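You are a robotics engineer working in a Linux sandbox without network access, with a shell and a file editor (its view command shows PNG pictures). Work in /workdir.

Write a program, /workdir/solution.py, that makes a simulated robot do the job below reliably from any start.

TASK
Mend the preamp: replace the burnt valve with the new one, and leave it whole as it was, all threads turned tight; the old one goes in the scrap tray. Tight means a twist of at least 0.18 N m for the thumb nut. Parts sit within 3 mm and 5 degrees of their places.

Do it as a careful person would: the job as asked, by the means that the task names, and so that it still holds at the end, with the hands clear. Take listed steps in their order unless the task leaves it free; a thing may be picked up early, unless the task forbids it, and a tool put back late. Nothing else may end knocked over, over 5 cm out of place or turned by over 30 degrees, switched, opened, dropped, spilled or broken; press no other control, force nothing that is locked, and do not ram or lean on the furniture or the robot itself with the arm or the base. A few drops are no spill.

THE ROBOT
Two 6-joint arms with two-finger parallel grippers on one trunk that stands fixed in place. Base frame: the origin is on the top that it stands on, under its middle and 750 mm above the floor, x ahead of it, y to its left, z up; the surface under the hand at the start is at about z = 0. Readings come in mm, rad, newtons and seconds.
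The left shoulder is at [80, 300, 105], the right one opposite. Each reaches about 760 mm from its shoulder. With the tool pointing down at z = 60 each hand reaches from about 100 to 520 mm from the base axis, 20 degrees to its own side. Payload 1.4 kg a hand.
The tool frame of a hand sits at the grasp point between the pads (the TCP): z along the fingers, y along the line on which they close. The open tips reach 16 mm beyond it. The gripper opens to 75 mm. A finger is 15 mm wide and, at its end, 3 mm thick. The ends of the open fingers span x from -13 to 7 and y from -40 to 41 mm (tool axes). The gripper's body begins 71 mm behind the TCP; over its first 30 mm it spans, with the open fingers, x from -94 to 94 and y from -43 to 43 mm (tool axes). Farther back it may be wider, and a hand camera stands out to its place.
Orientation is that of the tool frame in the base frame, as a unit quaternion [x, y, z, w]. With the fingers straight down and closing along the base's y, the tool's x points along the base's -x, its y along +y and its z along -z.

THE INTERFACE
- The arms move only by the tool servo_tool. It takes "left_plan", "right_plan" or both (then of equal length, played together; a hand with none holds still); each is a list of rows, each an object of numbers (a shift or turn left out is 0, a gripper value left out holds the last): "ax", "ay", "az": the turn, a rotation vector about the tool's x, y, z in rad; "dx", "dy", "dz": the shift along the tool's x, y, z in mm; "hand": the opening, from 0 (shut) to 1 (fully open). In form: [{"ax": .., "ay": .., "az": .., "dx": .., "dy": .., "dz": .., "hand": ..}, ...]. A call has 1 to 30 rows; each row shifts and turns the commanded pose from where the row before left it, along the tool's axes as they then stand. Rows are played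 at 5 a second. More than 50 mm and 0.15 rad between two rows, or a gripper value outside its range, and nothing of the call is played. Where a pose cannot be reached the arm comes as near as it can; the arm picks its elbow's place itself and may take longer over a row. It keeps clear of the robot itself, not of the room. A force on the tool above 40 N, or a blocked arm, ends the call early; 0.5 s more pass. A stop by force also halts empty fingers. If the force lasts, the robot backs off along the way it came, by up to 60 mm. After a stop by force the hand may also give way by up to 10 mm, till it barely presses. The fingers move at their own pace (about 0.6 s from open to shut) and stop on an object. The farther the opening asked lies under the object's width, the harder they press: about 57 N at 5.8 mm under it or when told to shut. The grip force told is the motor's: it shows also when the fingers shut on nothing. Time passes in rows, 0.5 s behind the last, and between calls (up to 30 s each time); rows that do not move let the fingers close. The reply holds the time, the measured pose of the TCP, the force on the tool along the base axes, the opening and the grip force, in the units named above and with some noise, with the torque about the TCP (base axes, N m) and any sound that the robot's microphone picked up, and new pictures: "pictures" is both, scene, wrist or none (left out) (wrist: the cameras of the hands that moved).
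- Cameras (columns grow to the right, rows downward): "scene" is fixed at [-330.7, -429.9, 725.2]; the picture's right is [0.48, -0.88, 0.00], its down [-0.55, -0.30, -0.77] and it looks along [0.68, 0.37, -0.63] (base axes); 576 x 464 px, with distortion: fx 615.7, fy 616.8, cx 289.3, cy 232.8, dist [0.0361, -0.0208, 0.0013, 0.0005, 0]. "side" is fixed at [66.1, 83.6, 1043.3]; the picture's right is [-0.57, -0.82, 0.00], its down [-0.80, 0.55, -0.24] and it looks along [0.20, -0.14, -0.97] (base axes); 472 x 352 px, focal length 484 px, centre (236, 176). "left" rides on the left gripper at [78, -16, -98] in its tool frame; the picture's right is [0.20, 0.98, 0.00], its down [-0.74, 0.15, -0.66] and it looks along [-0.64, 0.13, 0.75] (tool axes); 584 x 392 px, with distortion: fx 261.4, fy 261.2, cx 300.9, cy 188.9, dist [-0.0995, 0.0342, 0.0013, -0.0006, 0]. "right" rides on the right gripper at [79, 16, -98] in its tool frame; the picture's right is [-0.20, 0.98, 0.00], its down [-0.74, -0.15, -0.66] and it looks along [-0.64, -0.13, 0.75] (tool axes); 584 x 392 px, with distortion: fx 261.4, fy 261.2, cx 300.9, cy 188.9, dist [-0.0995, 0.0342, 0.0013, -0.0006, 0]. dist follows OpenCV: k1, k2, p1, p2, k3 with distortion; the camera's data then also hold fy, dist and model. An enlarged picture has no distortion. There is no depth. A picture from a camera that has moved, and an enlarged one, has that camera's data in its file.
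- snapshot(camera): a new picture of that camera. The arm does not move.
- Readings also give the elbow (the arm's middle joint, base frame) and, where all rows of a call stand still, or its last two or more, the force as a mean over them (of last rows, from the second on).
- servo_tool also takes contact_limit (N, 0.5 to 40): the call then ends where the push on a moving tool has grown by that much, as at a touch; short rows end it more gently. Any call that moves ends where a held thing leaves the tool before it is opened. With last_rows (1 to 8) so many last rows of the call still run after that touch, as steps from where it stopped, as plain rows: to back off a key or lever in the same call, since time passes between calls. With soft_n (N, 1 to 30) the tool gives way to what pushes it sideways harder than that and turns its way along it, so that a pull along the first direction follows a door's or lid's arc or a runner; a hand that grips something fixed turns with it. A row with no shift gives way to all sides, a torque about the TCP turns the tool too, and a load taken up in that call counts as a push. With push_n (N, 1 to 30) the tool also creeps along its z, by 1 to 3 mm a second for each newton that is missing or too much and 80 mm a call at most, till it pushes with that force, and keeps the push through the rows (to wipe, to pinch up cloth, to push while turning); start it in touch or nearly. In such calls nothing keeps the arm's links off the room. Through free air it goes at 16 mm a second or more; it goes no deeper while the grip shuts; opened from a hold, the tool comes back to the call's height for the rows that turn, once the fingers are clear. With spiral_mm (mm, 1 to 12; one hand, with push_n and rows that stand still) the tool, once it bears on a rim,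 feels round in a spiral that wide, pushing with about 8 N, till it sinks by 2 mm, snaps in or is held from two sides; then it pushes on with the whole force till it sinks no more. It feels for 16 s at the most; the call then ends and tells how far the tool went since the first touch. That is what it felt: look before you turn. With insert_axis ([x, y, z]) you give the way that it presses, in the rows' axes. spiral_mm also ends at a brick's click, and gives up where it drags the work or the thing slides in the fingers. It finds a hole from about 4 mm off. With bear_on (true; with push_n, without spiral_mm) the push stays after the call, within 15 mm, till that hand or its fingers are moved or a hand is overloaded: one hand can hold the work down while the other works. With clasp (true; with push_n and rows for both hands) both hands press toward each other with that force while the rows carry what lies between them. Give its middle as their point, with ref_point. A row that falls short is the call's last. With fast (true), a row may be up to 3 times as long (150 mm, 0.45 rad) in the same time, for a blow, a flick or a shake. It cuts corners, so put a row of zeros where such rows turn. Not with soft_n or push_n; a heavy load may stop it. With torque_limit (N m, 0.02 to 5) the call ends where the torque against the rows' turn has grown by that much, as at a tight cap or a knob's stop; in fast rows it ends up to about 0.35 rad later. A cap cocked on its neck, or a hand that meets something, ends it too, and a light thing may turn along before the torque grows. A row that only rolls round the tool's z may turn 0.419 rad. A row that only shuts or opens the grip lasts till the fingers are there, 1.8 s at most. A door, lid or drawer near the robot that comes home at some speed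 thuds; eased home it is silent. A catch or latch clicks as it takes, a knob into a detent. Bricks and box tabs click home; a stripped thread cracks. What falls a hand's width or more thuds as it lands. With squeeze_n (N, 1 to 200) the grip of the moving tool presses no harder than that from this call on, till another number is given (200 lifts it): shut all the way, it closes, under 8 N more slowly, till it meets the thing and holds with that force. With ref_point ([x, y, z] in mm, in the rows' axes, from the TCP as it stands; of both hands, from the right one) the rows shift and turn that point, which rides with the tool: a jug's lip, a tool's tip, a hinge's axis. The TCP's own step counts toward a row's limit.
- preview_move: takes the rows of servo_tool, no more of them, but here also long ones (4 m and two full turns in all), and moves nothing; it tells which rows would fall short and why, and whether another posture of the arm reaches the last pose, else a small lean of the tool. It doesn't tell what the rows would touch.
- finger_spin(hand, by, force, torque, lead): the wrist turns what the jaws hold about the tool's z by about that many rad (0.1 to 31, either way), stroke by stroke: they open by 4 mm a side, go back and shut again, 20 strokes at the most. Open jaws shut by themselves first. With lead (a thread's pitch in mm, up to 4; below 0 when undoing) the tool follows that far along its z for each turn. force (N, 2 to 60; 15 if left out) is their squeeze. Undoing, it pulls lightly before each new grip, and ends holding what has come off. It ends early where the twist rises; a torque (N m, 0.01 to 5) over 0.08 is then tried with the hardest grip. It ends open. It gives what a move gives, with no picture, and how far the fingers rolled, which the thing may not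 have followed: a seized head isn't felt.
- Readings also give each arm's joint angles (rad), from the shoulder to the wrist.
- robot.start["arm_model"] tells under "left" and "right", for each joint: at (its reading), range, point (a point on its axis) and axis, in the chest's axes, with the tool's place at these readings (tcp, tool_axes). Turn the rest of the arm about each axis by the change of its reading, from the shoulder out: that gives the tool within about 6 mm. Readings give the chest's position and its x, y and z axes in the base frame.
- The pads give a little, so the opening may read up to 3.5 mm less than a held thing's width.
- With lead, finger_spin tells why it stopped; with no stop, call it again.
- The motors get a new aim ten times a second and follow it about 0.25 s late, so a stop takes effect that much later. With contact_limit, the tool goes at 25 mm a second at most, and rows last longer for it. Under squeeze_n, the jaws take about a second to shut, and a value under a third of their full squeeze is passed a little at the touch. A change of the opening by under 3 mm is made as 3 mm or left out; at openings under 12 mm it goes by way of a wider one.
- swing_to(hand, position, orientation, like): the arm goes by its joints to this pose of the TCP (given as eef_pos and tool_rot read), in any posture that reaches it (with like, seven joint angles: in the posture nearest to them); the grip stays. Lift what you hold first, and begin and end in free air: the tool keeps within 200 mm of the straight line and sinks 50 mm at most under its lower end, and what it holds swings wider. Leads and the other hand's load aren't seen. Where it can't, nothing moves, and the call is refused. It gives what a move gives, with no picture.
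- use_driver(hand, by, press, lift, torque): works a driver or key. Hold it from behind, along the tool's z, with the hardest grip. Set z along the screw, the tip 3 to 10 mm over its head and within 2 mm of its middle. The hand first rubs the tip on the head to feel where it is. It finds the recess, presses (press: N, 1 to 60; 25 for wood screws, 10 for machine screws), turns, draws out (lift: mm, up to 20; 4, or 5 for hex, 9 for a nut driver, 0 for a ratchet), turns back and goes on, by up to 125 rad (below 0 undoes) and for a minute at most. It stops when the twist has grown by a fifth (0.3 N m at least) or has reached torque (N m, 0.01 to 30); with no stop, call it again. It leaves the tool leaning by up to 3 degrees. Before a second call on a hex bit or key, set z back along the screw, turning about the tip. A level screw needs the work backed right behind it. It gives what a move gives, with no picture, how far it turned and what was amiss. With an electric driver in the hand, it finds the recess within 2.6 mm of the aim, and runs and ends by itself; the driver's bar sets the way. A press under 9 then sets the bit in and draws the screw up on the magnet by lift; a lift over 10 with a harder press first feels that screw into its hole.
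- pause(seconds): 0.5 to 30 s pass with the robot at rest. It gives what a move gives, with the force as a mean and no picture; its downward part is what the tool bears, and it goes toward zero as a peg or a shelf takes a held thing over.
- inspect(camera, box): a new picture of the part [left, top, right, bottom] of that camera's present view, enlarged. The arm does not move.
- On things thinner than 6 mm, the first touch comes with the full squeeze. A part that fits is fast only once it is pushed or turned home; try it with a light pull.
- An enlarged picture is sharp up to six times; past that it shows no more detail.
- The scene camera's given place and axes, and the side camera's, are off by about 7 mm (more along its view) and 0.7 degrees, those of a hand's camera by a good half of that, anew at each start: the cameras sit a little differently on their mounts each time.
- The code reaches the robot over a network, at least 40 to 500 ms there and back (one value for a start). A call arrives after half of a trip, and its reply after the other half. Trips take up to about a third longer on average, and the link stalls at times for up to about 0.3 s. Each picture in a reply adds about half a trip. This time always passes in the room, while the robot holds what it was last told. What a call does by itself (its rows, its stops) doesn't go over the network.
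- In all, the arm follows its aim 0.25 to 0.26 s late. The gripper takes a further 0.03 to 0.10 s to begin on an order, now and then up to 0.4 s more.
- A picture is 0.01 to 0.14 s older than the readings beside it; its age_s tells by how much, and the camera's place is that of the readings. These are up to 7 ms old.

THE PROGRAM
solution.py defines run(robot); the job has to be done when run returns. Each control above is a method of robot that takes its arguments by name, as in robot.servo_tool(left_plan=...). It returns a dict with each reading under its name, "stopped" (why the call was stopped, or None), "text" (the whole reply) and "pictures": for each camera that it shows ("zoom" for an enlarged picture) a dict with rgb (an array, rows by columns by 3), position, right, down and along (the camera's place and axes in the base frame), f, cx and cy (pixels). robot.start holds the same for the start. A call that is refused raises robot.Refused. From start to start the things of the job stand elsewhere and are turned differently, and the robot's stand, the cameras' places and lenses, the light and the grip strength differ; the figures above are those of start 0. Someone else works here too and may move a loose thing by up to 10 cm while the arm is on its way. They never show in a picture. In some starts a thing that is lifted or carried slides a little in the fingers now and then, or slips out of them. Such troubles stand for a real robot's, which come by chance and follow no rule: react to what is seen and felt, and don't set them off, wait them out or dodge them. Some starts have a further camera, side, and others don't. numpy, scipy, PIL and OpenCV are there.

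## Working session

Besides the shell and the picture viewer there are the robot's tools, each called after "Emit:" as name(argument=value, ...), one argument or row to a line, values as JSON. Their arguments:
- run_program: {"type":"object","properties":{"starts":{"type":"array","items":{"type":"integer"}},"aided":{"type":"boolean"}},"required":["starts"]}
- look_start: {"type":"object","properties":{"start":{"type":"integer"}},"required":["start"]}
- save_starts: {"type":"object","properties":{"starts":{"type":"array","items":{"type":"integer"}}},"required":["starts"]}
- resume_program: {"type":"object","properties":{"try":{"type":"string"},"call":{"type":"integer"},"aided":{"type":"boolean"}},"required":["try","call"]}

Start 0 reads:
t: 0.0
left_eef_pos: [397.2, 295.7, 112.6]
left_tool_rot: [-0.001, 1.0, -0.003, -0.008]
left_contact_force: [-1.4, -0.7, 0.1]
left_ft_torque: [-0.01, 0.0, 0.0]
left_width: 75.1
left_finger_force: 0.0
left_joint angles: [0.009, 0.442, 0.0, 1.335, 1.381, 1.564, 0.01]
left_elbow: [193.0, 298.9, 344.0]
right_eef_pos: [397.0, -295.5, 119.0]
right_tool_rot: [0.002, 1.0, 0.004, -0.017]
right_contact_force: [-0.6, -0.1, -0.1]
right_ft_torque: [0.0, 0.0, 0.01]
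right_width: 75.1
right_finger_force: 0.0
right_joint angles: [0.009, 0.459, 0.0, 1.286, 1.428, 1.564, 0.012]
right_elbow: [197.2, -299.0, 341.9]
chest position: [-0.0, 0.1, 104.9]
chest axes: [[1.0, 0.0, 0.0], [0.0, 1.0, 0.0], [0.0, 0.0, 1.0]]
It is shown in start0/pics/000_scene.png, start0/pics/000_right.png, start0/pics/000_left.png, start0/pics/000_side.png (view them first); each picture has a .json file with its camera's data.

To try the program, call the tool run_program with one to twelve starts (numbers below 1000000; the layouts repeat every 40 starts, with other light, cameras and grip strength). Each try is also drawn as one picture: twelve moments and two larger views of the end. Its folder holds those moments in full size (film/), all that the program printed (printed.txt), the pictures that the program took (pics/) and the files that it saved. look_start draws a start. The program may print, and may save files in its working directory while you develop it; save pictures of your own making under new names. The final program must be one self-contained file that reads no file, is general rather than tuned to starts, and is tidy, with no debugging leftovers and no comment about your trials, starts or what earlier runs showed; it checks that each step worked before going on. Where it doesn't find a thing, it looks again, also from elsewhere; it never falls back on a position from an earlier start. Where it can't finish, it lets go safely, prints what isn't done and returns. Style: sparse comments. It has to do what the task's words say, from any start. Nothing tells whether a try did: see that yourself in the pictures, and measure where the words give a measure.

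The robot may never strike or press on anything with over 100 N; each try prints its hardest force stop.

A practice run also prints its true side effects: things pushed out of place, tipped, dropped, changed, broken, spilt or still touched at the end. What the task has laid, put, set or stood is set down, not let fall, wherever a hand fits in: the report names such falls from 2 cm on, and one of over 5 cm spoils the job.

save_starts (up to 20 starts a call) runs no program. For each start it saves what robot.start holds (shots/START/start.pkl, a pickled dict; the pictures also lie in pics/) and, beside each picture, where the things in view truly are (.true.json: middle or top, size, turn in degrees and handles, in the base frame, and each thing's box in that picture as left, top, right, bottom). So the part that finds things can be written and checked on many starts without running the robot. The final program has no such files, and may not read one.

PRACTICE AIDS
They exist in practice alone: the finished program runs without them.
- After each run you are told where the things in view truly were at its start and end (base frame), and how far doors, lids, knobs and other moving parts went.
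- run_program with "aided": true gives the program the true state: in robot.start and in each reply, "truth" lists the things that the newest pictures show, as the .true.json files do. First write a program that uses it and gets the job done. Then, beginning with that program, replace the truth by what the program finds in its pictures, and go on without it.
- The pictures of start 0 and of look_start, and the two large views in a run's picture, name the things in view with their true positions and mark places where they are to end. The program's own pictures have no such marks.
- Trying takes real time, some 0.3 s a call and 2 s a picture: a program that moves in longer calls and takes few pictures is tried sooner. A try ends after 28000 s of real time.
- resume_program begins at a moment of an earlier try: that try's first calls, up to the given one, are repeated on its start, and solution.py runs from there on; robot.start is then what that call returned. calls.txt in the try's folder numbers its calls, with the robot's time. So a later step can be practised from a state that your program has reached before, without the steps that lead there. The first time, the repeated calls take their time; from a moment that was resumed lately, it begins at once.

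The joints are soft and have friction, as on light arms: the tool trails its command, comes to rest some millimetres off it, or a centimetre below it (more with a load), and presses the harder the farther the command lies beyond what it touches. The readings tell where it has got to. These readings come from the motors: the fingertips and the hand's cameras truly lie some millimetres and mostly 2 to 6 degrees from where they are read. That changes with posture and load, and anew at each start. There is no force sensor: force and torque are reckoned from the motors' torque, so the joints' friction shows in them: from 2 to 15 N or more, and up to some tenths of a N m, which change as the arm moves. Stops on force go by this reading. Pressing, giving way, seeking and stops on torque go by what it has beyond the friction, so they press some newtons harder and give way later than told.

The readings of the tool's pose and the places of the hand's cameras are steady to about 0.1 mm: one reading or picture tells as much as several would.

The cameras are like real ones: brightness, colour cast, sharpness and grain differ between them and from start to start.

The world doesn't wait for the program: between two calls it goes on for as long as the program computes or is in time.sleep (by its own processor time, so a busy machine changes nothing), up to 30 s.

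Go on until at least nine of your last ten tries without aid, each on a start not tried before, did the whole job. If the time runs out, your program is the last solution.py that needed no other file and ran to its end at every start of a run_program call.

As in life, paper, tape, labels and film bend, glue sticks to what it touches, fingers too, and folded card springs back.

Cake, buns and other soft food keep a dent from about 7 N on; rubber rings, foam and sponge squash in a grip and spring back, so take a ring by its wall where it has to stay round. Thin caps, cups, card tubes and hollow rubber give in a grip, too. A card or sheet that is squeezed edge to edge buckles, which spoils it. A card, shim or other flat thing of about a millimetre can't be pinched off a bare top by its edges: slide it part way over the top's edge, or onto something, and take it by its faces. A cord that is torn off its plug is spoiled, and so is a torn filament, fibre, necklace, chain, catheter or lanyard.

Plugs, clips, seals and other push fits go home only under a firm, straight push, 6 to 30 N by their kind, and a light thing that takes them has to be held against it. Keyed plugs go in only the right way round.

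```bash
cd /workdir; ls -laR . | head -50; for f in start0/pics/*.json; do echo $f; cat $f; echo; done; nproc; free -g; python3 -c "import numpy, scipy, cv2, sys; print(numpy.__version__, scipy.__version__, cv2.__version__, sys.version)"
```

```text
.:
total 16
drwxr-xr-x  4 agent agent 4096 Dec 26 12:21 .
drwxr-xr-x 22 root  root  4096 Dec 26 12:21 ..
drwxr-xr-x  2 agent agent 4096 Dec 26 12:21 pics
drwxr-xr-x  3 agent agent 4096 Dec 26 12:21 start0

./pics:
total 8
drwxr-xr-x 2 agent agent 4096 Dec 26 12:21 .
drwxr-xr-x 4 agent agent 4096 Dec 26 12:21 ..

./start0:
total 12
drwxr-xr-x 3 agent agent 4096 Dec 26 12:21 .
drwxr-xr-x 4 agent agent 4096 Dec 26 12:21 ..
drwxr-xr-x 2 agent agent 4096 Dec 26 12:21 pics

./start0/pics:
total 1292
drwxr-xr-x 2 agent agent   4096 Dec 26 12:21 .
drwxr-xr-x 3 agent agent   4096 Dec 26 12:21 ..
-rw-r--r-- 1 agent agent    274 Jan  1  1970 000_left.json
-rw-r--r-- 1 agent agent 330698 Jan  1  1970 000_left.png
-rw-r--r-- 1 agent agent    276 Jan  1  1970 000_right.json
-rw-r--r-- 1 agent agent 258106 Jan  1  1970 000_right.png
-rw-r--r-- 1 agent agent    274 Jan  1  1970 000_scene.json
-rw-r--r-- 1 agent agent 402986 Jan  1  1970 000_scene.png
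-rw-r--r-- 1 agent agent    195 Jan  1  1970 000_side.json
-rw-r--r-- 1 agent agent 295534 Jan  1  1970 000_side.png
start0/pics/000_left.json
{"position": [320.5, 279.7, 213.3], "right": [-0.2046, 0.9789, -0.0029], "down": [0.7489, 0.1584, 0.6434], "along": [0.6303, 0.1295, -0.7655], "f": 261.4, "cx": 300.9, "cy": 188.9, "fy": 261.2, "dist": [-0.0995, 0.0342, 0.0013, -0.0006, 0], "model": "radial", "age_s": 0.03}
start0/pics/000_right.json
{"position": [322.5, -278.9, 219.9], "right": [0.2057, 0.9786, 0.0001], "down": [0.7591, -0.1595, 0.6311], "along": [0.6177, -0.1297, -0.7757], "f": 261.4, "cx": 300.9, "cy": 188.9, "fy": 261.2, "dist": [-0.0995, 0.0342, 0.0013, -0.0006, 0], "model": "radial", "age_s": 0.044}
start0/pics/000_scene.json
{"position": [-330.7, -429.9, 725.2], "right": [0.4816, -0.8764, 0.0], "down": [-0.5541, -0.3045, -0.7748], "along": [0.679, 0.3732, -0.6322], "f": 615.7, "cx": 289.3, "cy": 232.8, "fy": 616.8, "dist": [0.0361, -0.0208, 0.0013, 0.0005, 0], "model": "radial", "age_s": 0.037}
start0/pics/000_side.json
{"position": [66.1, 83.6, 1043.3], "right": [-0.5708, -0.8211, 0.0], "down": [-0.7963, 0.5535, -0.2441], "along": [0.2004, -0.1393, -0.9698], "f": 483.6, "cx": 236.0, "cy": 176.0, "age_s": 0.048}
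2
               total        used        free      shared  buff/cache   available
Mem:               3           0           3           0           0           3
Swap:              0           0           0
2.3.5 1.16.1 4.12.0 3.13.15 (main, Aug  5 2026, 12:25:43) [GCC 15.3.0]
```

View /workdir/start0/pics/000_scene.png

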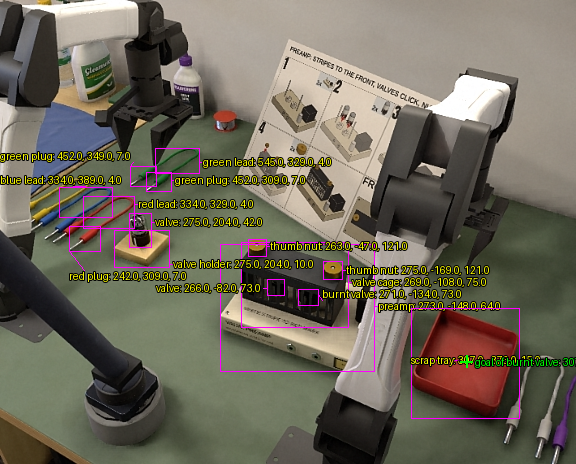

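View /workdir/start0/pics/000_right.png

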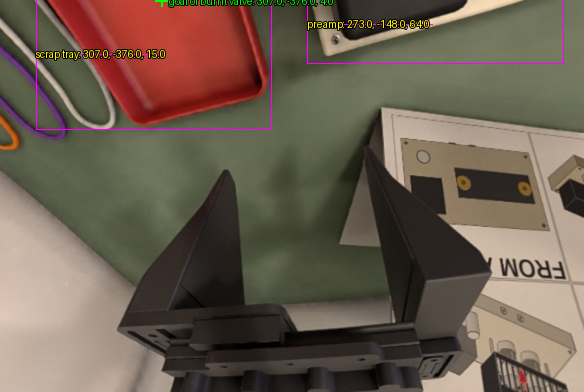

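View /workdir/start0/pics/000_left.png

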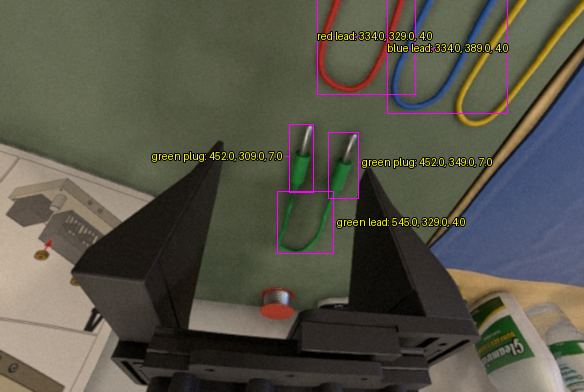

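View /workdir/start0/pics/000_side.png

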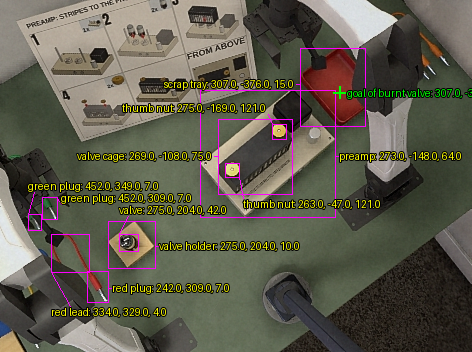

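Emit:
save_starts(
  starts=[0,1,2,3,4,5,6,7,8,9,10,11,12,13,14,15,16,17,18,19],
)

```text
shots/0: start.pkl, pics/000_scene.true.json, pics/000_right.true.json, pics/000_left.true.json, pics/000_side.true.json
shots/1: start.pkl, pics/000_scene.true.json, pics/000_right.true.json, pics/000_left.true.json, pics/000_side.true.json
shots/2: start.pkl, pics/000_scene.true.json, pics/000_right.true.json, pics/000_left.true.json, pics/000_side.true.json
shots/3: start.pkl, pics/000_scene.true.json, pics/000_right.true.json, pics/000_left.true.json, pics/000_side.true.json
shots/4: start.pkl, pics/000_scene.true.json, pics/000_right.true.json, pics/000_left.true.json, pics/000_side.true.json
shots/5: start.pkl, pics/000_scene.true.json, pics/000_right.true.json, pics/000_left.true.json, pics/000_side.true.json
shots/6: start.pkl, pics/000_scene.true.json, pics/000_right.true.json, pics/000_left.true.json, pics/000_side.true.json
shots/7: start.pkl, pics/000_scene.true.json, pics/000_right.true.json, pics/000_left.true.json, pics/000_side.true.json
shots/8: start.pkl, pics/000_scene.true.json, pics/000_right.true.json, pics/000_left.true.json, pics/000_side.true.json
shots/9: start.pkl, pics/000_scene.true.json, pics/000_right.true.json, pics/000_left.true.json, pics/000_side.true.json
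shots/10: start.pkl, pics/000_scene.true.json, pics/000_right.true.json, pics/000_left.true.json, pics/000_side.true.json
shots/11: start.pkl, pics/000_scene.true.json, pics/000_right.true.json, pics/000_left.true.json, pics/000_side.true.json
shots/12: start.pkl, pics/000_scene.true.json, pics/000_right.true.json, pics/000_left.true.json, pics/000_side.true.json
shots/13: start.pkl, pics/000_scene.true.json, pics/000_right.true.json, pics/000_left.true.json, pics/000_side.true.json
shots/14: start.pkl, pics/000_scene.true.json, pics/000_right.true.json, pics/000_left.true.json, pics/000_side.true.json
shots/15: start.pkl, pics/000_scene.true.json, pics/000_right.true.json, pics/000_left.true.json, pics/000_side.true.json
shots/16: start.pkl, pics/000_scene.true.json, pics/000_right.true.json, pics/000_left.true.json, pics/000_side.true.json
shots/17: start.pkl, pics/000_scene.true.json, pics/000_right.true.json, pics/000_left.true.json, pics/000_side.true.json
shots/18: start.pkl, pics/000_scene.true.json, pics/000_right.true.json, pics/000_left.true.json, pics/000_side.true.json
shots/19: start.pkl, pics/000_scene.true.json, pics/000_right.true.json, pics/000_left.true.json, pics/000_side.true.json
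```

Emit:
save_starts(
  starts=[20,21,22,23,24,25,26,27,28,29,30,31,32,33,34,35,36,37,38,39],
)

```text
shots/20: start.pkl, pics/000_scene.true.json, pics/000_right.true.json, pics/000_left.true.json, pics/000_side.true.json
shots/21: start.pkl, pics/000_scene.true.json, pics/000_right.true.json, pics/000_left.true.json, pics/000_side.true.json
shots/22: start.pkl, pics/000_scene.true.json, pics/000_right.true.json, pics/000_left.true.json, pics/000_side.true.json
shots/23: start.pkl, pics/000_scene.true.json, pics/000_right.true.json, pics/000_left.true.json, pics/000_side.true.json
shots/24: start.pkl, pics/000_scene.true.json, pics/000_right.true.json, pics/000_left.true.json, pics/000_side.true.json
shots/25: start.pkl, pics/000_scene.true.json, pics/000_right.true.json, pics/000_left.true.json, pics/000_side.true.json
shots/26: start.pkl, pics/000_scene.true.json, pics/000_right.true.json, pics/000_left.true.json, pics/000_side.true.json
shots/27: start.pkl, pics/000_scene.true.json, pics/000_right.true.json, pics/000_left.true.json, pics/000_side.true.json
shots/28: start.pkl, pics/000_scene.true.json, pics/000_right.true.json, pics/000_left.true.json, pics/000_side.true.json
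shots/29: start.pkl, pics/000_scene.true.json, pics/000_right.true.json, pics/000_left.true.json, pics/000_side.true.json
shots/30: start.pkl, pics/000_scene.true.json, pics/000_right.true.json, pics/000_left.true.json, pics/000_side.true.json
shots/31: start.pkl, pics/000_scene.true.json, pics/000_right.true.json, pics/000_left.true.json, pics/000_side.true.json
shots/32: start.pkl, pics/000_scene.true.json, pics/000_right.true.json, pics/000_left.true.json, pics/000_side.true.json
shots/33: start.pkl, pics/000_scene.true.json, pics/000_right.true.json, pics/000_left.true.json, pics/000_side.true.json
shots/34: start.pkl, pics/000_scene.true.json, pics/000_right.true.json, pics/000_left.true.json, pics/000_side.true.json
shots/35: start.pkl, pics/000_scene.true.json, pics/000_right.true.json, pics/000_left.true.json, pics/000_side.true.json
shots/36: start.pkl, pics/000_scene.true.json, pics/000_right.true.json, pics/000_left.true.json, pics/000_side.true.json
shots/37: start.pkl, pics/000_scene.true.json, pics/000_right.true.json, pics/000_left.true.json, pics/000_side.true.json
shots/38: start.pkl, pics/000_scene.true.json, pics/000_right.true.json, pics/000_left.true.json, pics/000_side.true.json
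shots/39: start.pkl, pics/000_scene.true.json, pics/000_right.true.json, pics/000_left.true.json, pics/000_side.true.json
```

```bash
cd /workdir; ls -R shots/0 shots/1; cat shots/0/pics/000_scene.true.json; python3 -c "
import pickle
s=pickle.load(open('shots/0/start.pkl','rb'))
for k,v in s.items():
    if k=='pictures':
        for c,p in v.items(): print(c,{a:(b if a!='rgb' else b.shape) for a,b in p.items()})
    else: print(k,repr(v))
"
```

```text
shots/0:
pics
start.pkl

shots/0/pics:
000_left.json
000_left.png
000_left.true.json
000_right.json
000_right.png
000_right.true.json
000_scene.json
000_scene.png
000_scene.true.json
000_side.json
000_side.png
000_side.true.json

shots/1:
pics
start.pkl

shots/1/pics:
000_left.json
000_left.png
000_left.true.json
000_right.json
000_right.png
000_right.true.json
000_scene.json
000_scene.png
000_scene.true.json
000_side.json
000_side.png
000_side.true.json
{"time_s": 0.0, "things": [{"name": "preamp", "centre": [273.0, -148.0, 64.0], "size": [260.0, 150.0, 128.0], "yaw": -84.0, "tilt": 0, "foot_top_z": [0.0, 128.0], "box": [220, 244, 374, 371]}, {"name": "valve cage", "centre": [269.0, -108.0, 75.0], "size": [150.0, 56.0, 78.0], "yaw": -84.0, "tilt": 0, "foot_top_z": [36.0, 114.0], "box": [241, 242, 348, 327]}, {"name": "valve", "centre": [266.0, -82.0, 73.0], "size": [32.0, 32.0, 72.0], "yaw": -84.0, "tilt": 0, "foot_top_z": [38.0, 109.0], "box": [267, 279, 284, 295]}, {"name": "valve", "centre": [275.0, 204.0, 42.0], "size": [32.0, 32.0, 72.0], "yaw": -86.0, "tilt": 0, "foot_top_z": [7.0, 78.0], "box": [129, 213, 151, 247]}, {"name": "thumb nut", "centre": [263.0, -47.0, 121.0], "size": [27.0, 27.0, 15.0], "yaw": -84.0, "tilt": 0, "foot_top_z": [114.0, 129.0], "box": [248, 239, 266, 256]}, {"name": "thumb nut", "centre":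 [275.0, -169.0, 121.0], "size": [27.0, 27.0, 15.0], "yaw": -84.0, "tilt": 0, "foot_top_z": [114.0, 129.0], "box": [323, 261, 342, 279]}, {"name": "burnt valve", "centre": [271.0, -134.0, 73.0], "size": [32.0, 32.0, 72.0], "yaw": -84.0, "tilt": 0, "foot_top_z": [38.0, 109.0], "box": [298, 289, 318, 305]}, {"name": "scrap tray inside", "top": [307.0, -376.0, 4.0], "size": [110.0, 140.0], "yaw": -88.0}, {"name": "green plug", "centre": [452.0, 309.0, 7.0], "size": [14.0, 14.0, 74.0], "yaw": -90.0, "tilt": 90, "foot_top_z": [0.0, 14.0], "box": [146, 172, 171, 191]}, {"name": "red lead", "centre": [334.0, 329.0, 4.0], "corners": [[376.0, 343.0, 2.0], [277.0, 349.0, 7.0], [277.0, 309.0, 7.0], [374.0, 310.0, 2.0]], "top_z": 7.0, "box": [83, 196, 134, 228]}, {"name": "green plug", "centre": [452.0, 349.0, 7.0], "size": [14.0, 14.0, 74.0], "yaw": -90.0, "tilt": 90, "foot_top_z": [0.0, 14.0], "box": [130, 166, 156, 186]}, {"name": "blue lead", "centre": [334.0, 389.0, 4.0], "corners": [[377.0, 403.0, 2.0], [277.0, 409.0, 7.0], [277.0, 369.0, 7.0], [379.0, 373.0, 2.0]], "top_z": 7.0, "box": [59, 187, 112, 217]}, {"name": "scrap tray", "centre": [307.0, -376.0, 15.0], "size": [120.0, 150.0, 30.0], "yaw": -88.0, "tilt": 0, "foot_top_z": [0.0, 30.0], "box": [411, 308, 519, 418]}, {"name": "red plug", "centre": [242.0, 309.0, 7.0], "size": [14.0, 14.0, 74.0], "yaw": -90.0, "tilt": 90, "foot_top_z": [0.0, 14.0], "box": [69, 226, 100, 251]}, {"name": "valve holder", "centre": [275.0, 204.0, 10.0], "size": [70.0, 70.0, 20.0], "yaw": -86.0, "tilt": 0, "foot_top_z": [0.0, 20.0], "box": [114, 230, 169, 267]}, {"name": "green lead", "centre": [545.0, 329.0, 4.0], "corners": [[590.0, 339.0, 2.0], [487.0, 349.0, 7.0], [487.0, 309.0, 7.0], [590.0, 312.0, 2.0]], "top_z": 7.0, "box": [155, 148, 199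, 173]}]}stopped None
text 't: 0.0\nleft_eef_pos: [397.2, 295.7, 112.6]\nleft_tool_rot: [-0.001, 1.0, -0.003, -0.008]\nleft_contact_force: [-1.4, -0.7, 0.1]\nleft_ft_torque: [-0.01, 0.0, 0.0]\nleft_width: 75.1\nleft_finger_force: 0.0\nleft_joint angles: [0.009, 0.442, 0.0, 1.335, 1.381, 1.564, 0.01]\nleft_elbow: [193.0, 298.9, 344.0]\nright_eef_pos: [397.0, -295.5, 119.0]\nright_tool_rot: [0.002, 1.0, 0.004, -0.017]\nright_contact_force: [-0.6, -0.1, -0.1]\nright_ft_torque: [0.0, 0.0, 0.01]\nright_width: 75.1\nright_finger_force: 0.0\nright_joint angles: [0.009, 0.459, 0.0, 1.286, 1.428, 1.564, 0.012]\nright_elbow: [197.2, -299.0, 341.9]\nchest position: [-0.0, 0.1, 104.9]\nchest axes: [[1.0, 0.0, 0.0], [0.0, 1.0, 0.0], [0.0, 0.0, 1.0]]'
t 0.0
left_eef_pos [397.2, 295.7, 112.6]
left_tool_rot [-0.001, 1.0, -0.003, -0.008]
left_contact_force [-1.4, -0.7, 0.1]
left_ft_torque [-0.01, 0.0, 0.0]
left_width 75.1
left_finger_force 0.0
left_joint angles [0.009, 0.442, 0.0, 1.335, 1.381, 1.564, 0.01]
left_elbow [193.0, 298.9, 344.0]
right_eef_pos [397.0, -295.5, 119.0]
right_tool_rot [0.002, 1.0, 0.004, -0.017]
right_contact_force [-0.6, -0.1, -0.1]
right_ft_torque [0.0, 0.0, 0.01]
right_width 75.1
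right_finger_force 0.0
right_joint angles [0.009, 0.459, 0.0, 1.286, 1.428, 1.564, 0.012]
right_elbow [197.2, -299.0, 341.9]
chest position [-0.0, 0.1, 104.9]
chest axes [[1.0, 0.0, 0.0], [0.0, 1.0, 0.0], [0.0, 0.0, 1.0]]
scene {'position': array([-330.7, -429.9,  725.2]), 'right': array([ 0.4816, -0.8764,  0.    ]), 'down': array([-0.5541, -0.3045, -0.7748]), 'along': array([ 0.679 ,  0.3732, -0.6322]), 'f': 615.7, 'cx': 289.3, 'cy': 232.8, 'fy': 616.8, 'dist': array([ 0.0361, -0.0208,  0.0013,  0.0005,  0.    ]), 'model': 'radial', 'age_s': 0.037, 'rgb': (464, 576, 3)}
right {'position': array([ 322.5, -278.9,  219.9]), 'right': array([2.057e-01, 9.786e-01, 1.000e-04]), 'down': array([ 0.7591, -0.1595,  0.6311]), 'along': array([ 0.6177, -0.1297, -0.7757]), 'f': 261.4, 'cx': 300.9, 'cy': 188.9, 'fy': 261.2, 'dist': array([-0.0995,  0.0342,  0.0013, -0.0006,  0.    ]), 'model': 'radial', 'age_s': 0.044, 'rgb': (392, 584, 3)}
left {'position': array([320.5, 279.7, 213.3]), 'right': array([-0.2046,  0.9789, -0.0029]), 'down': array([0.7489, 0.1584, 0.6434]), 'along': array([ 0.6303,  0.1295, -0.7655]), 'f': 261.4, 'cx': 300.9, 'cy': 188.9, 'fy': 261.2, 'dist': array([-0.0995,  0.0342,  0.0013, -0.0006,  0.    ]), 'model': 'radial', 'age_s': 0.03, 'rgb': (392, 584, 3)}
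side {'position': array([  66.1,   83.6, 1043.3]), 'right': array([-0.5708, -0.8211,  0.    ]), 'down': array([-0.7963,  0.5535, -0.2441]), 'along': array([ 0.2004, -0.1393, -0.9698]), 'f': 483.6, 'cx': 236.0, 'cy': 176.0, 'age_s': 0.048, 'rgb': (352, 472, 3)}
arm_model {'left': {'at': [0.00873, 0.44174, 0.0, 1.33518, 1.3809, 1.56382, 0.00977], 'range': [[-2.58309, 3.01942], [-1.53589, 2.05949], [0.0, 0.0], [0.03491, 3.05433], [-1.53589, 1.53589], [0.03491, 3.10669], [-2.05949, 2.05949]], 'point': [[60.0, 300.0, -40.9], [80.0, 299.8, 0.0], [80.0, 299.8, 0.0], [192.9, 298.8, 238.7], [444.9, 296.6, 247.3], [483.2, 296.3, 172.6], [443.2, 296.4, 138.0]], 'axis': [[0.0, 0.0, -1.0], [0.0087, 1.0, 0.0], [0.0, 0.0, 0.0], [0.0087, 1.0, 0.0], [0.0087, 1.0, 0.0], [0.9998, -0.0087, -0.0163], [0.0163, 0.0069, 0.9998]], 'slides': [False, False, False, False, False, False, False], 'tcp': [397.0, 295.5, 7.7], 'tool_axes': [[-0.9999, -0.0011, 0.0164], [-0.0012, 1.0, -0.0068], [-0.0163, -0.0069, -0.9998]]}, 'right': {'at': [0.00855, 0.45989, 0.0, 1.28666, 1.42785, 1.56416, 0.01187], 'range': [[-2.58309, 3.01942], [-1.53589, 2.05949], [0.0, 0.0], [0.03491, 3.05433], [-1.53589, 1.53589], [0.03491, 3.10669], [-2.05949, 2.05949]], 'point': [[60.0, -300.0, -40.9], [80.0, -299.8, 0.0], [80.0, -299.8, 0.0], [197.2, -298.8, 236.6], [448.9, -296.6, 252.9], [485.9, -296.3, 177.6], [445.3, -296.5, 143.6]], 'axis': [[0.0, 0.0, 1.0], [-0.0086, 1.0, 0.0], [0.0, 0.0, 0.0], [-0.0086, 1.0, 0.0], [-0.0086, 1.0, 0.0], [-0.9994, -0.0086, 0.0326], [-0.0327, 0.0064, -0.9994]], 'slides': [False, False, False, False, False, False, False], 'tcp': [397.0, -295.5, 14.1], 'tool_axes': [[-0.9995, 0.0033, 0.0327], [0.0035, 1.0, 0.0063], [-0.0327, 0.0064, -0.9994]]}}
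```

```bash
cd /workdir; cat > summ.py <<'E'
import json,pickle,glob
import numpy as np
for s in range(40):
    T={}
    for c in ['scene','side','left','right']:
        try: d=json.load(open(f'shots/{s}/pics/000_{c}.true.json'))
        except: continue
        for t in d['things']:
            if 'centre' in t:
                T[(t['name'],tuple(t['centre']))]=t
    st=pickle.load(open(f'shots/{s}/start.pkl','rb'))
    print('==',s,list(st['pictures']),st['left_eef_pos'],st['right_eef_pos'],st['chest position'], st['pictures']['scene']['position'], st['pictures']['scene']['rgb'].shape, st['pictures']['scene']['f'])
    for (n,c),t in sorted(T.items()):
        if 'plug' in n or 'lead' in n: continue
        print('    ',n,c,t.get('size'),t.get('yaw'),t.get('foot_top_z'))
E
python3 summ.py | head -150
```

```text
== 0 ['scene', 'right', 'left', 'side'] [397.2, 295.7, 112.6] [397.0, -295.5, 119.0] [-0.0, 0.1, 104.9] [-330.7 -429.9  725.2] (464, 576, 3) 615.7
     burnt valve (271.0, -134.0, 73.0) [32.0, 32.0, 72.0] -84.0 [38.0, 109.0]
     preamp (273.0, -148.0, 64.0) [260.0, 150.0, 128.0] -84.0 [0.0, 128.0]
     scrap tray (307.0, -376.0, 15.0) [120.0, 150.0, 30.0] -88.0 [0.0, 30.0]
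     thumb nut (263.0, -47.0, 121.0) [27.0, 27.0, 15.0] -84.0 [114.0, 129.0]
     thumb nut (275.0, -169.0, 121.0) [27.0, 27.0, 15.0] -84.0 [114.0, 129.0]
     valve (266.0, -82.0, 73.0) [32.0, 32.0, 72.0] -84.0 [38.0, 109.0]
     valve (275.0, 204.0, 42.0) [32.0, 32.0, 72.0] -86.0 [7.0, 78.0]
     valve cage (269.0, -108.0, 75.0) [150.0, 56.0, 78.0] -84.0 [36.0, 114.0]
     valve holder (275.0, 204.0, 10.0) [70.0, 70.0, 20.0] -86.0 [0.0, 20.0]
== 1 ['scene', 'right', 'left', 'side'] [396.9, 295.1, 108.5] [398.5, -295.0, 123.4] [0.0, -0.1, 104.9] [-133.6  805.7  968.8] (464, 576, 3) 615.7
     preamp (256.0, -152.0, 64.0) [260.0, 150.0, 128.0] -94.0 [0.0, 128.0]
     scrap tray (288.0, -372.0, 15.0) [120.0, 150.0, 30.0] -88.0 [0.0, 30.0]
     thumb nut (255.0, -173.0, 121.0) [27.0, 27.0, 15.0] -94.0 [114.0, 129.0]
     thumb nut (263.0, -51.0, 121.0) [27.0, 27.0, 15.0] -94.0 [114.0, 129.0]
     valve (285.0, 221.0, 42.0) [32.0, 32.0, 72.0] -101.0 [7.0, 78.0]
     valve cage (259.0, -112.0, 75.0) [150.0, 56.0, 78.0] -94.0 [36.0, 114.0]
     valve holder (285.0, 221.0, 10.0) [70.0, 70.0, 20.0] -101.0 [0.0, 20.0]
== 2 ['scene', 'right', 'left', 'side'] [398.0, 295.9, 119.1] [396.6, -295.5, 118.9] [-0.1, -0.0, 105.0] [-55.7 442.6 829.2] (464, 576, 3) 615.7
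     burnt valve (301.0, -130.0, 73.0) [32.0, 32.0, 72.0] -96.0 [38.0, 109.0]
     preamp (300.0, -144.0, 64.0) [260.0, 150.0, 128.0] -96.0 [0.0, 128.0]
     scrap tray (307.0, -373.0, 15.0) [120.0, 150.0, 30.0] -93.0 [0.0, 30.0]
     thumb nut (297.0, -164.0, 121.0) [27.0, 27.0, 15.0] -96.0 [114.0, 129.0]
     thumb nut (311.0, -43.0, 121.0) [27.0, 27.0, 15.0] -96.0 [114.0, 129.0]
     valve (272.0, 177.0, 42.0) [32.0, 32.0, 72.0] -106.0 [7.0, 78.0]
     valve (307.0, -78.0, 73.0) [32.0, 32.0, 72.0] -96.0 [38.0, 109.0]
     valve cage (304.0, -104.0, 75.0) [150.0, 56.0, 78.0] -96.0 [36.0, 114.0]
== 3 ['scene', 'right', 'left', 'side'] [397.7, 295.1, 120.4] [305.4, -296.5, 124.3] [-0.1, -0.1, 105.0] [-394.   503.4  400.2] (464, 576, 3) 488.4
     burnt valve (277.0, -176.0, 73.0) [32.0, 32.0, 72.0] -111.0 [38.0, 109.0]
     preamp (272.0, -189.0, 64.0) [260.0, 150.0, 128.0] -111.0 [0.0, 128.0]
     scrap tray (280.0, -422.0, 15.0) [120.0, 150.0, 30.0] -90.0 [0.0, 30.0]
     thumb nut (264.0, -209.0, 121.0) [27.0, 27.0, 15.0] -111.0 [114.0, 129.0]
     thumb nut (308.0, -95.0, 121.0) [27.0, 27.0, 15.0] -111.0 [114.0, 129.0]
     valve (295.0, -127.0, 73.0) [32.0, 32.0, 72.0] -111.0 [38.0, 109.0]
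     valve (308.0, 163.0, 42.0) [32.0, 32.0, 72.0] -74.0 [7.0, 78.0]
     valve cage (286.0, -152.0, 75.0) [150.0, 56.0, 78.0] -111.0 [36.0, 114.0]
== 4 ['scene', 'right', 'left', 'side'] [397.0, 295.6, 113.7] [398.6, -295.5, 119.6] [0.0, -0.0, 104.9] [-128.7  370.7  861.7] (464, 576, 3) 615.7
     burnt valve (305.0, -175.0, 73.0) [32.0, 32.0, 72.0] -107.0 [38.0, 109.0]
     preamp (301.0, -189.0, 64.0) [260.0, 150.0, 128.0] -107.0 [0.0, 128.0]
     thumb nut (295.0, -209.0, 121.0) [27.0, 27.0, 15.0] -107.0 [114.0, 129.0]
     thumb nut (330.0, -92.0, 121.0) [27.0, 27.0, 15.0] -107.0 [114.0, 129.0]
     valve (310.0, 144.0, 42.0) [32.0, 32.0, 72.0] -81.0 [7.0, 78.0]
     valve (320.0, -126.0, 73.0) [32.0, 32.0, 72.0] -107.0 [38.0, 109.0]
     valve cage (312.0, -151.0, 75.0) [150.0, 56.0, 78.0] -107.0 [36.0, 114.0]
== 5 ['scene', 'right', 'left', 'side'] [396.1, 295.0, 116.2] [388.1, -221.1, 122.6] [0.0, 0.2, 105.1] [153.9 564.9 793.3] (464, 576, 3) 519.6
     preamp (227.0, -157.0, 64.0) [260.0, 150.0, 128.0] -87.0 [0.0, 128.0]
     thumb nut (222.0, -56.0, 121.0) [27.0, 27.0, 15.0] -87.0 [114.0, 129.0]
     thumb nut (228.0, -178.0, 121.0) [27.0, 27.0, 15.0] -87.0 [114.0, 129.0]
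     valve (285.0, 207.0, 42.0) [32.0, 32.0, 72.0] -66.0 [7.0, 78.0]
     valve cage (225.0, -117.0, 75.0) [150.0, 56.0, 78.0] -87.0 [36.0, 114.0]
     valve holder (285.0, 207.0, 10.0) [70.0, 70.0, 20.0] -66.0 [0.0, 20.0]
== 6 ['scene', 'right', 'left', 'side'] [398.1, 294.8, 113.3] [398.8, -295.6, 119.3] [0.1, -0.0, 105.1] [-16.9 383.4 904.7] (464, 576, 3) 615.7
     burnt valve (307.0, -136.0, 73.0) [32.0, 32.0, 72.0] -91.0 [38.0, 109.0]
     preamp (307.0, -150.0, 64.0) [260.0, 150.0, 128.0] -91.0 [0.0, 128.0]
     thumb nut (306.0, -171.0, 121.0) [27.0, 27.0, 15.0] -91.0 [114.0, 129.0]
     thumb nut (309.0, -49.0, 121.0) [27.0, 27.0, 15.0] -91.0 [114.0, 129.0]
     valve (271.0, 208.0, 42.0) [32.0, 32.0, 72.0] -107.0 [7.0, 78.0]
     valve (308.0, -84.0, 73.0) [32.0, 32.0, 72.0] -91.0 [38.0, 109.0]
     valve cage (308.0, -110.0, 75.0) [150.0, 56.0, 78.0] -91.0 [36.0, 114.0]
     valve holder (271.0, 208.0, 10.0) [70.0, 70.0, 20.0] -107.0 [0.0, 20.0]
== 7 ['scene', 'right', 'left', 'side'] [397.0, 295.2, 113.2] [397.2, -295.7, 119.0] [0.0, 0.0, 105.0] [110.6 573.8 774.9] (464, 576, 3) 540.2
     preamp (299.0, -141.0, 64.0) [260.0, 150.0, 128.0] -76.0 [0.0, 128.0]
     scrap tray (297.0, -369.0, 15.0) [120.0, 150.0, 30.0] -88.0 [0.0, 30.0]
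     thumb nut (274.0, -43.0, 121.0) [27.0, 27.0, 15.0] -76.0 [114.0, 129.0]
     thumb nut (304.0, -161.0, 121.0) [27.0, 27.0, 15.0] -76.0 [114.0, 129.0]
     valve (280.0, 224.0, 42.0) [32.0, 32.0, 72.0] -89.0 [7.0, 78.0]
     valve cage (289.0, -102.0, 75.0) [150.0, 56.0, 78.0] -76.0 [36.0, 114.0]
     valve holder (280.0, 224.0, 10.0) [70.0, 70.0, 20.0] -89.0 [0.0, 20.0]
== 8 ['scene', 'right', 'left', 'side'] [395.5, 295.0, 113.4] [396.2, -295.0, 120.3] [0.1, 0.1, 104.8] [-367.3  524.   348.4] (464, 576, 3) 505.8
     burnt valve (274.0, -140.0, 73.0) [32.0, 32.0, 72.0] -88.0 [38.0, 109.0]
     preamp (275.0, -154.0, 64.0) [260.0, 150.0, 128.0] -88.0 [0.0, 128.0]
     scrap tray (300.0, -368.0, 15.0) [120.0, 150.0, 30.0] -90.0 [0.0, 30.0]
     thumb nut (272.0, -53.0, 121.0) [27.0, 27.0, 15.0] -88.0 [114.0, 129.0]
     thumb nut (276.0, -175.0, 121.0) [27.0, 27.0, 15.0] -88.0 [114.0, 129.0]
     valve (273.0, -88.0, 73.0) [32.0, 32.0, 72.0] -88.0 [38.0, 109.0]
     valve (301.0, 227.0, 42.0) [32.0, 32.0, 72.0] -95.0 [7.0, 78.0]
     valve cage (274.0, -114.0, 75.0) [150.0, 56.0, 78.0] -88.0 [36.0, 114.0]
     valve holder (301.0, 227.0, 10.0) [70.0, 70.0, 20.0] -95.0 [0.0, 20.0]
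== 9 ['scene', 'right', 'left', 'side'] [397.1, 294.8, 112.5] [396.6, -295.9, 119.2] [-0.0, 0.0, 105.0] [-241.6  627.1  359.8] (464, 576, 3) 593.5
     burnt valve (304.0, -139.0, 73.0) [32.0, 32.0, 72.0] -92.0 [38.0, 109.0]
     preamp (303.0, -153.0, 64.0) [260.0, 150.0, 128.0] -92.0 [0.0, 128.0]
     scrap tray (296.0, -372.0, 15.0) [120.0, 150.0, 30.0] -89.0 [0.0, 30.0]
     thumb nut (303.0, -174.0, 121.0) [27.0, 27.0, 15.0] -92.0 [114.0, 129.0]
     thumb nut (306.0, -52.0, 121.0) [27.0, 27.0, 15.0] -92.0 [114.0, 129.0]
     valve (305.0, -87.0, 73.0) [32.0, 32.0, 72.0] -92.0 [38.0, 109.0]
     valve (314.0, 215.0, 42.0) [32.0, 32.0, 72.0] -98.0 [7.0, 78.0]
     valve cage (304.0, -113.0, 75.0) [150.0, 56.0, 78.0] -92.0 [36.0, 114.0]
     valve holder (314.0, 215.0, 10.0) [70.0, 70.0, 20.0] -98.0 [0.0, 20.0]
== 10 ['scene', 'right', 'left', 'side'] [393.4, 295.2, 122.7] [297.6, -246.6, 127.5] [0.0, -0.1, 104.9] [-197.6  271.6  897.6] (464, 576, 3) 615.7
     preamp (251.0, -191.0, 64.0) [260.0, 150.0, 128.0] -74.0 [0.0, 128.0]
     thumb nut (224.0, -94.0, 121.0) [27.0, 27.0, 15.0] -74.0 [114.0, 129.0]
     thumb nut (257.0, -211.0, 121.0) [27.0, 27.0, 15.0] -74.0 [114.0, 129.0]
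     valve (300.0, 160.0, 42.0) [32.0, 32.0, 72.0] -102.0 [7.0, 78.0]
     valve cage (240.0, -152.0, 75.0) [150.0, 56.0, 78.0] -74.0 [36.0, 114.0]
== 11 ['scene', 'right', 'left', 'side'] [397.7, 295.2, 112.3] [396.7, -295.1, 118.9] [0.1, -0.2, 105.1] [-400.  1038.3 1191.3] (464, 576, 3) 615.7
     burnt valve (250.0, -125.0, 73.0) [32.0, 32.0, 72.0] -102.0 [38.0, 109.0]
     preamp (247.0, -138.0, 64.0) [260.0, 150.0, 128.0] -102.0 [0.0, 128.0]
     scrap tray (285.0, -363.0, 15.0) [120.0, 150.0, 30.0] -88.0 [0.0, 30.0]
     thumb nut (243.0, -159.0, 121.0) [27.0, 27.0, 15.0] -102.0 [114.0, 129.0]
     thumb nut (267.0, -40.0, 121.0) [27.0, 27.0, 15.0] -102.0 [114.0, 129.0]
     valve (260.0, -74.0, 73.0) [32.0, 32.0, 72.0] -102.0 [38.0, 109.0]
     valve (308.0, 187.0, 42.0) [32.0, 32.0, 72.0] -94.0 [7.0, 78.0]
     valve cage (255.0, -99.0, 75.0) [150.0, 56.0, 78.0] -102.0 [36.0, 114.0]
     valve holder (308.0, 187.0, 10.0) [70.0, 70.0, 20.0] -94.0 [0.0, 20.0]
== 12 ['scene', 'right', 'left', 'side'] [396.6, 295.5, 112.4] [397.2, -295.0, 119.2] [-0.1, 0.1, 105.0] [-547.7  994.3 1123. ] (464, 576, 3) 615.7
     burnt valve (271.0, -131.0, 73.0) [32.0, 32.0, 72.0] -103.0 [38.0, 109.0]
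     preamp (268.0, -144.0, 64.0) [260.0, 150.0, 128.0] -103.0 [0.0, 128.0]
     scrap tray (292.0, -378.0, 15.0) [120.0, 150.0, 30.0] -91.0 [0.0, 30.0]
     thumb nut (263.0, -165.0, 121.0) [27.0, 27.0, 15.0] -103.0 [114.0, 129.0]
     thumb nut (291.0, -46.0, 121.0) [27.0, 27.0, 15.0] -103.0 [114.0, 129.0]
     valve (283.0, -80.0, 73.0) [32.0, 32.0, 72.0] -103.0 [38.0, 109.0]
     valve (319.0, 206.0, 42.0) [32.0, 32.0, 72.0] -56.0 [7.0, 78.0]
     valve cage (277.0, -105.0, 75.0) [150.0, 56.0, 78.0] -103.0 [36.0, 114.0]
     valve holder (319.0, 206.0, 10.0) [70.0, 70.0, 20.0] -56.0 [0.0, 20.0]
== 13 ['scene', 'right', 'left', 'side'] [398.3, 295.0, 107.1] [395.6, -295.5, 120.0] [-0.0, -0.0, 105.1] [201.9 574.2 788.9] (464, 576, 3) 513.1
     preamp (278.0, -143.0, 64.0) [260.0, 150.0, 128.0] -99.0 [0.0, 128.0]
     scrap tray (300.0, -368.0, 15.0) [120.0, 150.0, 30.0] -90.0 [0.0, 30.0]
     thumb nut (275.0, -164.0, 121.0) [27.0, 27.0, 15.0] -99.0 [114.0, 129.0]
     thumb nut (294.0, -43.0, 121.0) [27.0, 27.0, 15.0] -99.0 [114.0, 129.0]
     valve (287.0, 205.0, 42.0) [32.0, 32.0, 72.0] -74.0 [7.0, 78.0]
     valve cage (285.0, -104.0, 75.0) [150.0, 56.0, 78.0] -99.0 [36.0, 114.0]
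     valve holder (287.0, 205.0, 10.0) [70.0, 70.0, 20.0] -74.0 [0.0, 20.0]
== 14 ['scene', 'right', 'left', 'side'] [397.8, 295.5, 114.3] [397.6, -295.2, 119.0] [0.2, 0.1, 105.0] [-165.7  859.7  878.8] (464, 576, 3) 615.7
     preamp (292.0, -146.0, 64.0) [260.0, 150.0, 128.0] -79.0 [0.0, 128.0]
     scrap tray (269.0, -372.0, 15.0) [120.0, 150.0, 30.0] -89.0 [0.0, 30.0]
     thumb nut (273.0, -47.0, 121.0) [27.0, 27.0, 15.0] -79.0 [114.0, 129.0]
     thumb nut (296.0, -166.0, 121.0) [27.0, 27.0, 15.0] -79.0 [114.0, 129.0]
     valve (300.0, 209.0, 42.0) [32.0, 32.0, 72.0] -86.0 [7.0, 78.0]
     valve cage (284.0, -107.0, 75.0) [150.0, 56.0, 78.0] -79.0 [36.0, 114.0]
     valve holder (300.0, 209.0, 10.0) [70.0, 70.0, 20.0] -86.0 [0.0, 20.0]
== 15 ['scene', 'right', 'left', 'side'] [396.6, 296.2, 113.1] [397.5, -295.1, 119.4] [0.0, -0.1, 104.8] [-428.4  888.   499.3] (464, 576, 3) 615.7
     burnt valve (300.0, -125.0, 73.0) [32.0, 32.0, 72.0] -102.0 [38.0, 109.0]
     preamp (297.0, -139.0, 64.0) [260.0, 150.0, 128.0] -102.0 [0.0, 128.0]
     scrap tray (282.0, -365.0, 15.0) [120.0, 150.0, 30.0] -91.0 [0.0, 30.0]
     thumb nut (292.0, -159.0, 121.0) [27.0, 27.0, 15.0] -102.0 [114.0, 129.0]
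     thumb nut (319.0, -40.0, 121.0) [27.0, 27.0, 15.0] -102.0 [114.0, 129.0]
     valve (310.0, 223.0, 42.0) [32.0, 32.0, 72.0] -88.0 [7.0, 78.0]
     valve (311.0, -74.0, 73.0) [32.0, 32.0, 72.0] -102.0 [38.0, 109.0]
     valve cage (306.0, -99.0, 75.0) [150.0, 56.0, 78.0] -102.0 [36.0, 114.0]
     valve holder (310.0, 223.0, 10.0) [70.0, 70.0, 20.0] -88.0 [0.0, 20.0]
== 16 ['scene', 'right', 'left', 'side'] [397.1, 294.8, 113.8] [398.6, -295.4, 119.5] [-0.0, 0.0, 104.8] [-270.4  347.2  738.6] (464, 576, 3) 604.6
     burnt valve (308.0, -128.0, 73.0) [32.0, 32.0, 72.0] -98.0 [38.0, 109.0]
     preamp (306.0, -142.0, 64.0) [260.0, 150.0, 128.0] -98.0 [0.0, 128.0]
     scrap tray (302.0, -375.0, 15.0) [120.0, 150.0, 30.0] -91.0 [0.0, 30.0]
     thumb nut (303.0, -163.0, 121.0) [27.0, 27.0, 15.0] -98.0 [114.0, 129.0]
     thumb nut (321.0, -42.0, 121.0) [27.0, 27.0, 15.0] -98.0 [114.0, 129.0]
     valve (312.0, 186.0, 42.0) [32.0, 32.0, 72.0] -68.0 [7.0, 78.0]
     valve (316.0, -77.0, 73.0) [32.0, 32.0, 72.0] -98.0 [38.0, 109.0]
     valve cage (312.0, -102.0, 75.0) [150.0, 56.0, 78.0] -98.0 [36.0, 114.0]
     valve holder (312.0, 186.0, 10.0) [70.0, 70.0, 20.0] -68.0 [0.0, 20.0]Traceback (most recent call last):
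  File "/workdir/summ.py", line 12, in <module>
    print('==',s,list(st['pictures']),st['left_eef_pos'],st['right_eef_pos'],st['chest position'], st['pictures']['scene']['position'], st['pictures']['scene']['rgb'].shape, st['pictures']['scene']['f'])
    ~~~~~^^^^^^^^^^^^^^^^^^^^^^^^^^^^^^^^^^^^^^^^^^^^^^^^^^^^^^^^^^^^^^^^^^^^^^^^^^^^^^^^^^^^^^^^^^^^^^^^^^^^^^^^^^^^^^^^^^^^^^^^^^^^^^^^^^^^^^^^^^^^^^^^^^^^^^^^^^^^^^^^^^^^^^^^^^^^^^^^^^^^^^^^^^^^^^^^^^
BrokenPipeError: [Errno 32] Broken pipe
```

```bash
cd /workdir; mkdir -p v; cat > mont.py <<'E'
import pickle,cv2,numpy as np,sys
def mont(ims,cols):
    h=max(i.shape[0] for i in ims); w=max(i.shape[1] for i in ims)
    rows=(len(ims)+cols-1)//cols
    M=np.zeros((rows*h,cols*w,3),np.uint8)
    for k,i in enumerate(ims):
        M[k//cols*h:k//cols*h+i.shape[0],k%cols*w:k%cols*w+i.shape[1]]=i
    return M
if __name__=='__main__':
  for b in range(0,40,10):
    ims=[]
    for s in range(b,b+10):
        st=pickle.load(open(f'shots/{s}/start.pkl','rb'))
        im=st['pictures']['scene']['rgb'][:,:,::-1].copy()
        cv2.putText(im,str(s),(5,25),0,1,(0,255,255),2)
        ims.append(im)
    cv2.imwrite(f'v/scene{b}.png',mont(ims,4))
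E
python3 mont.py
```

```text
(no output)
```

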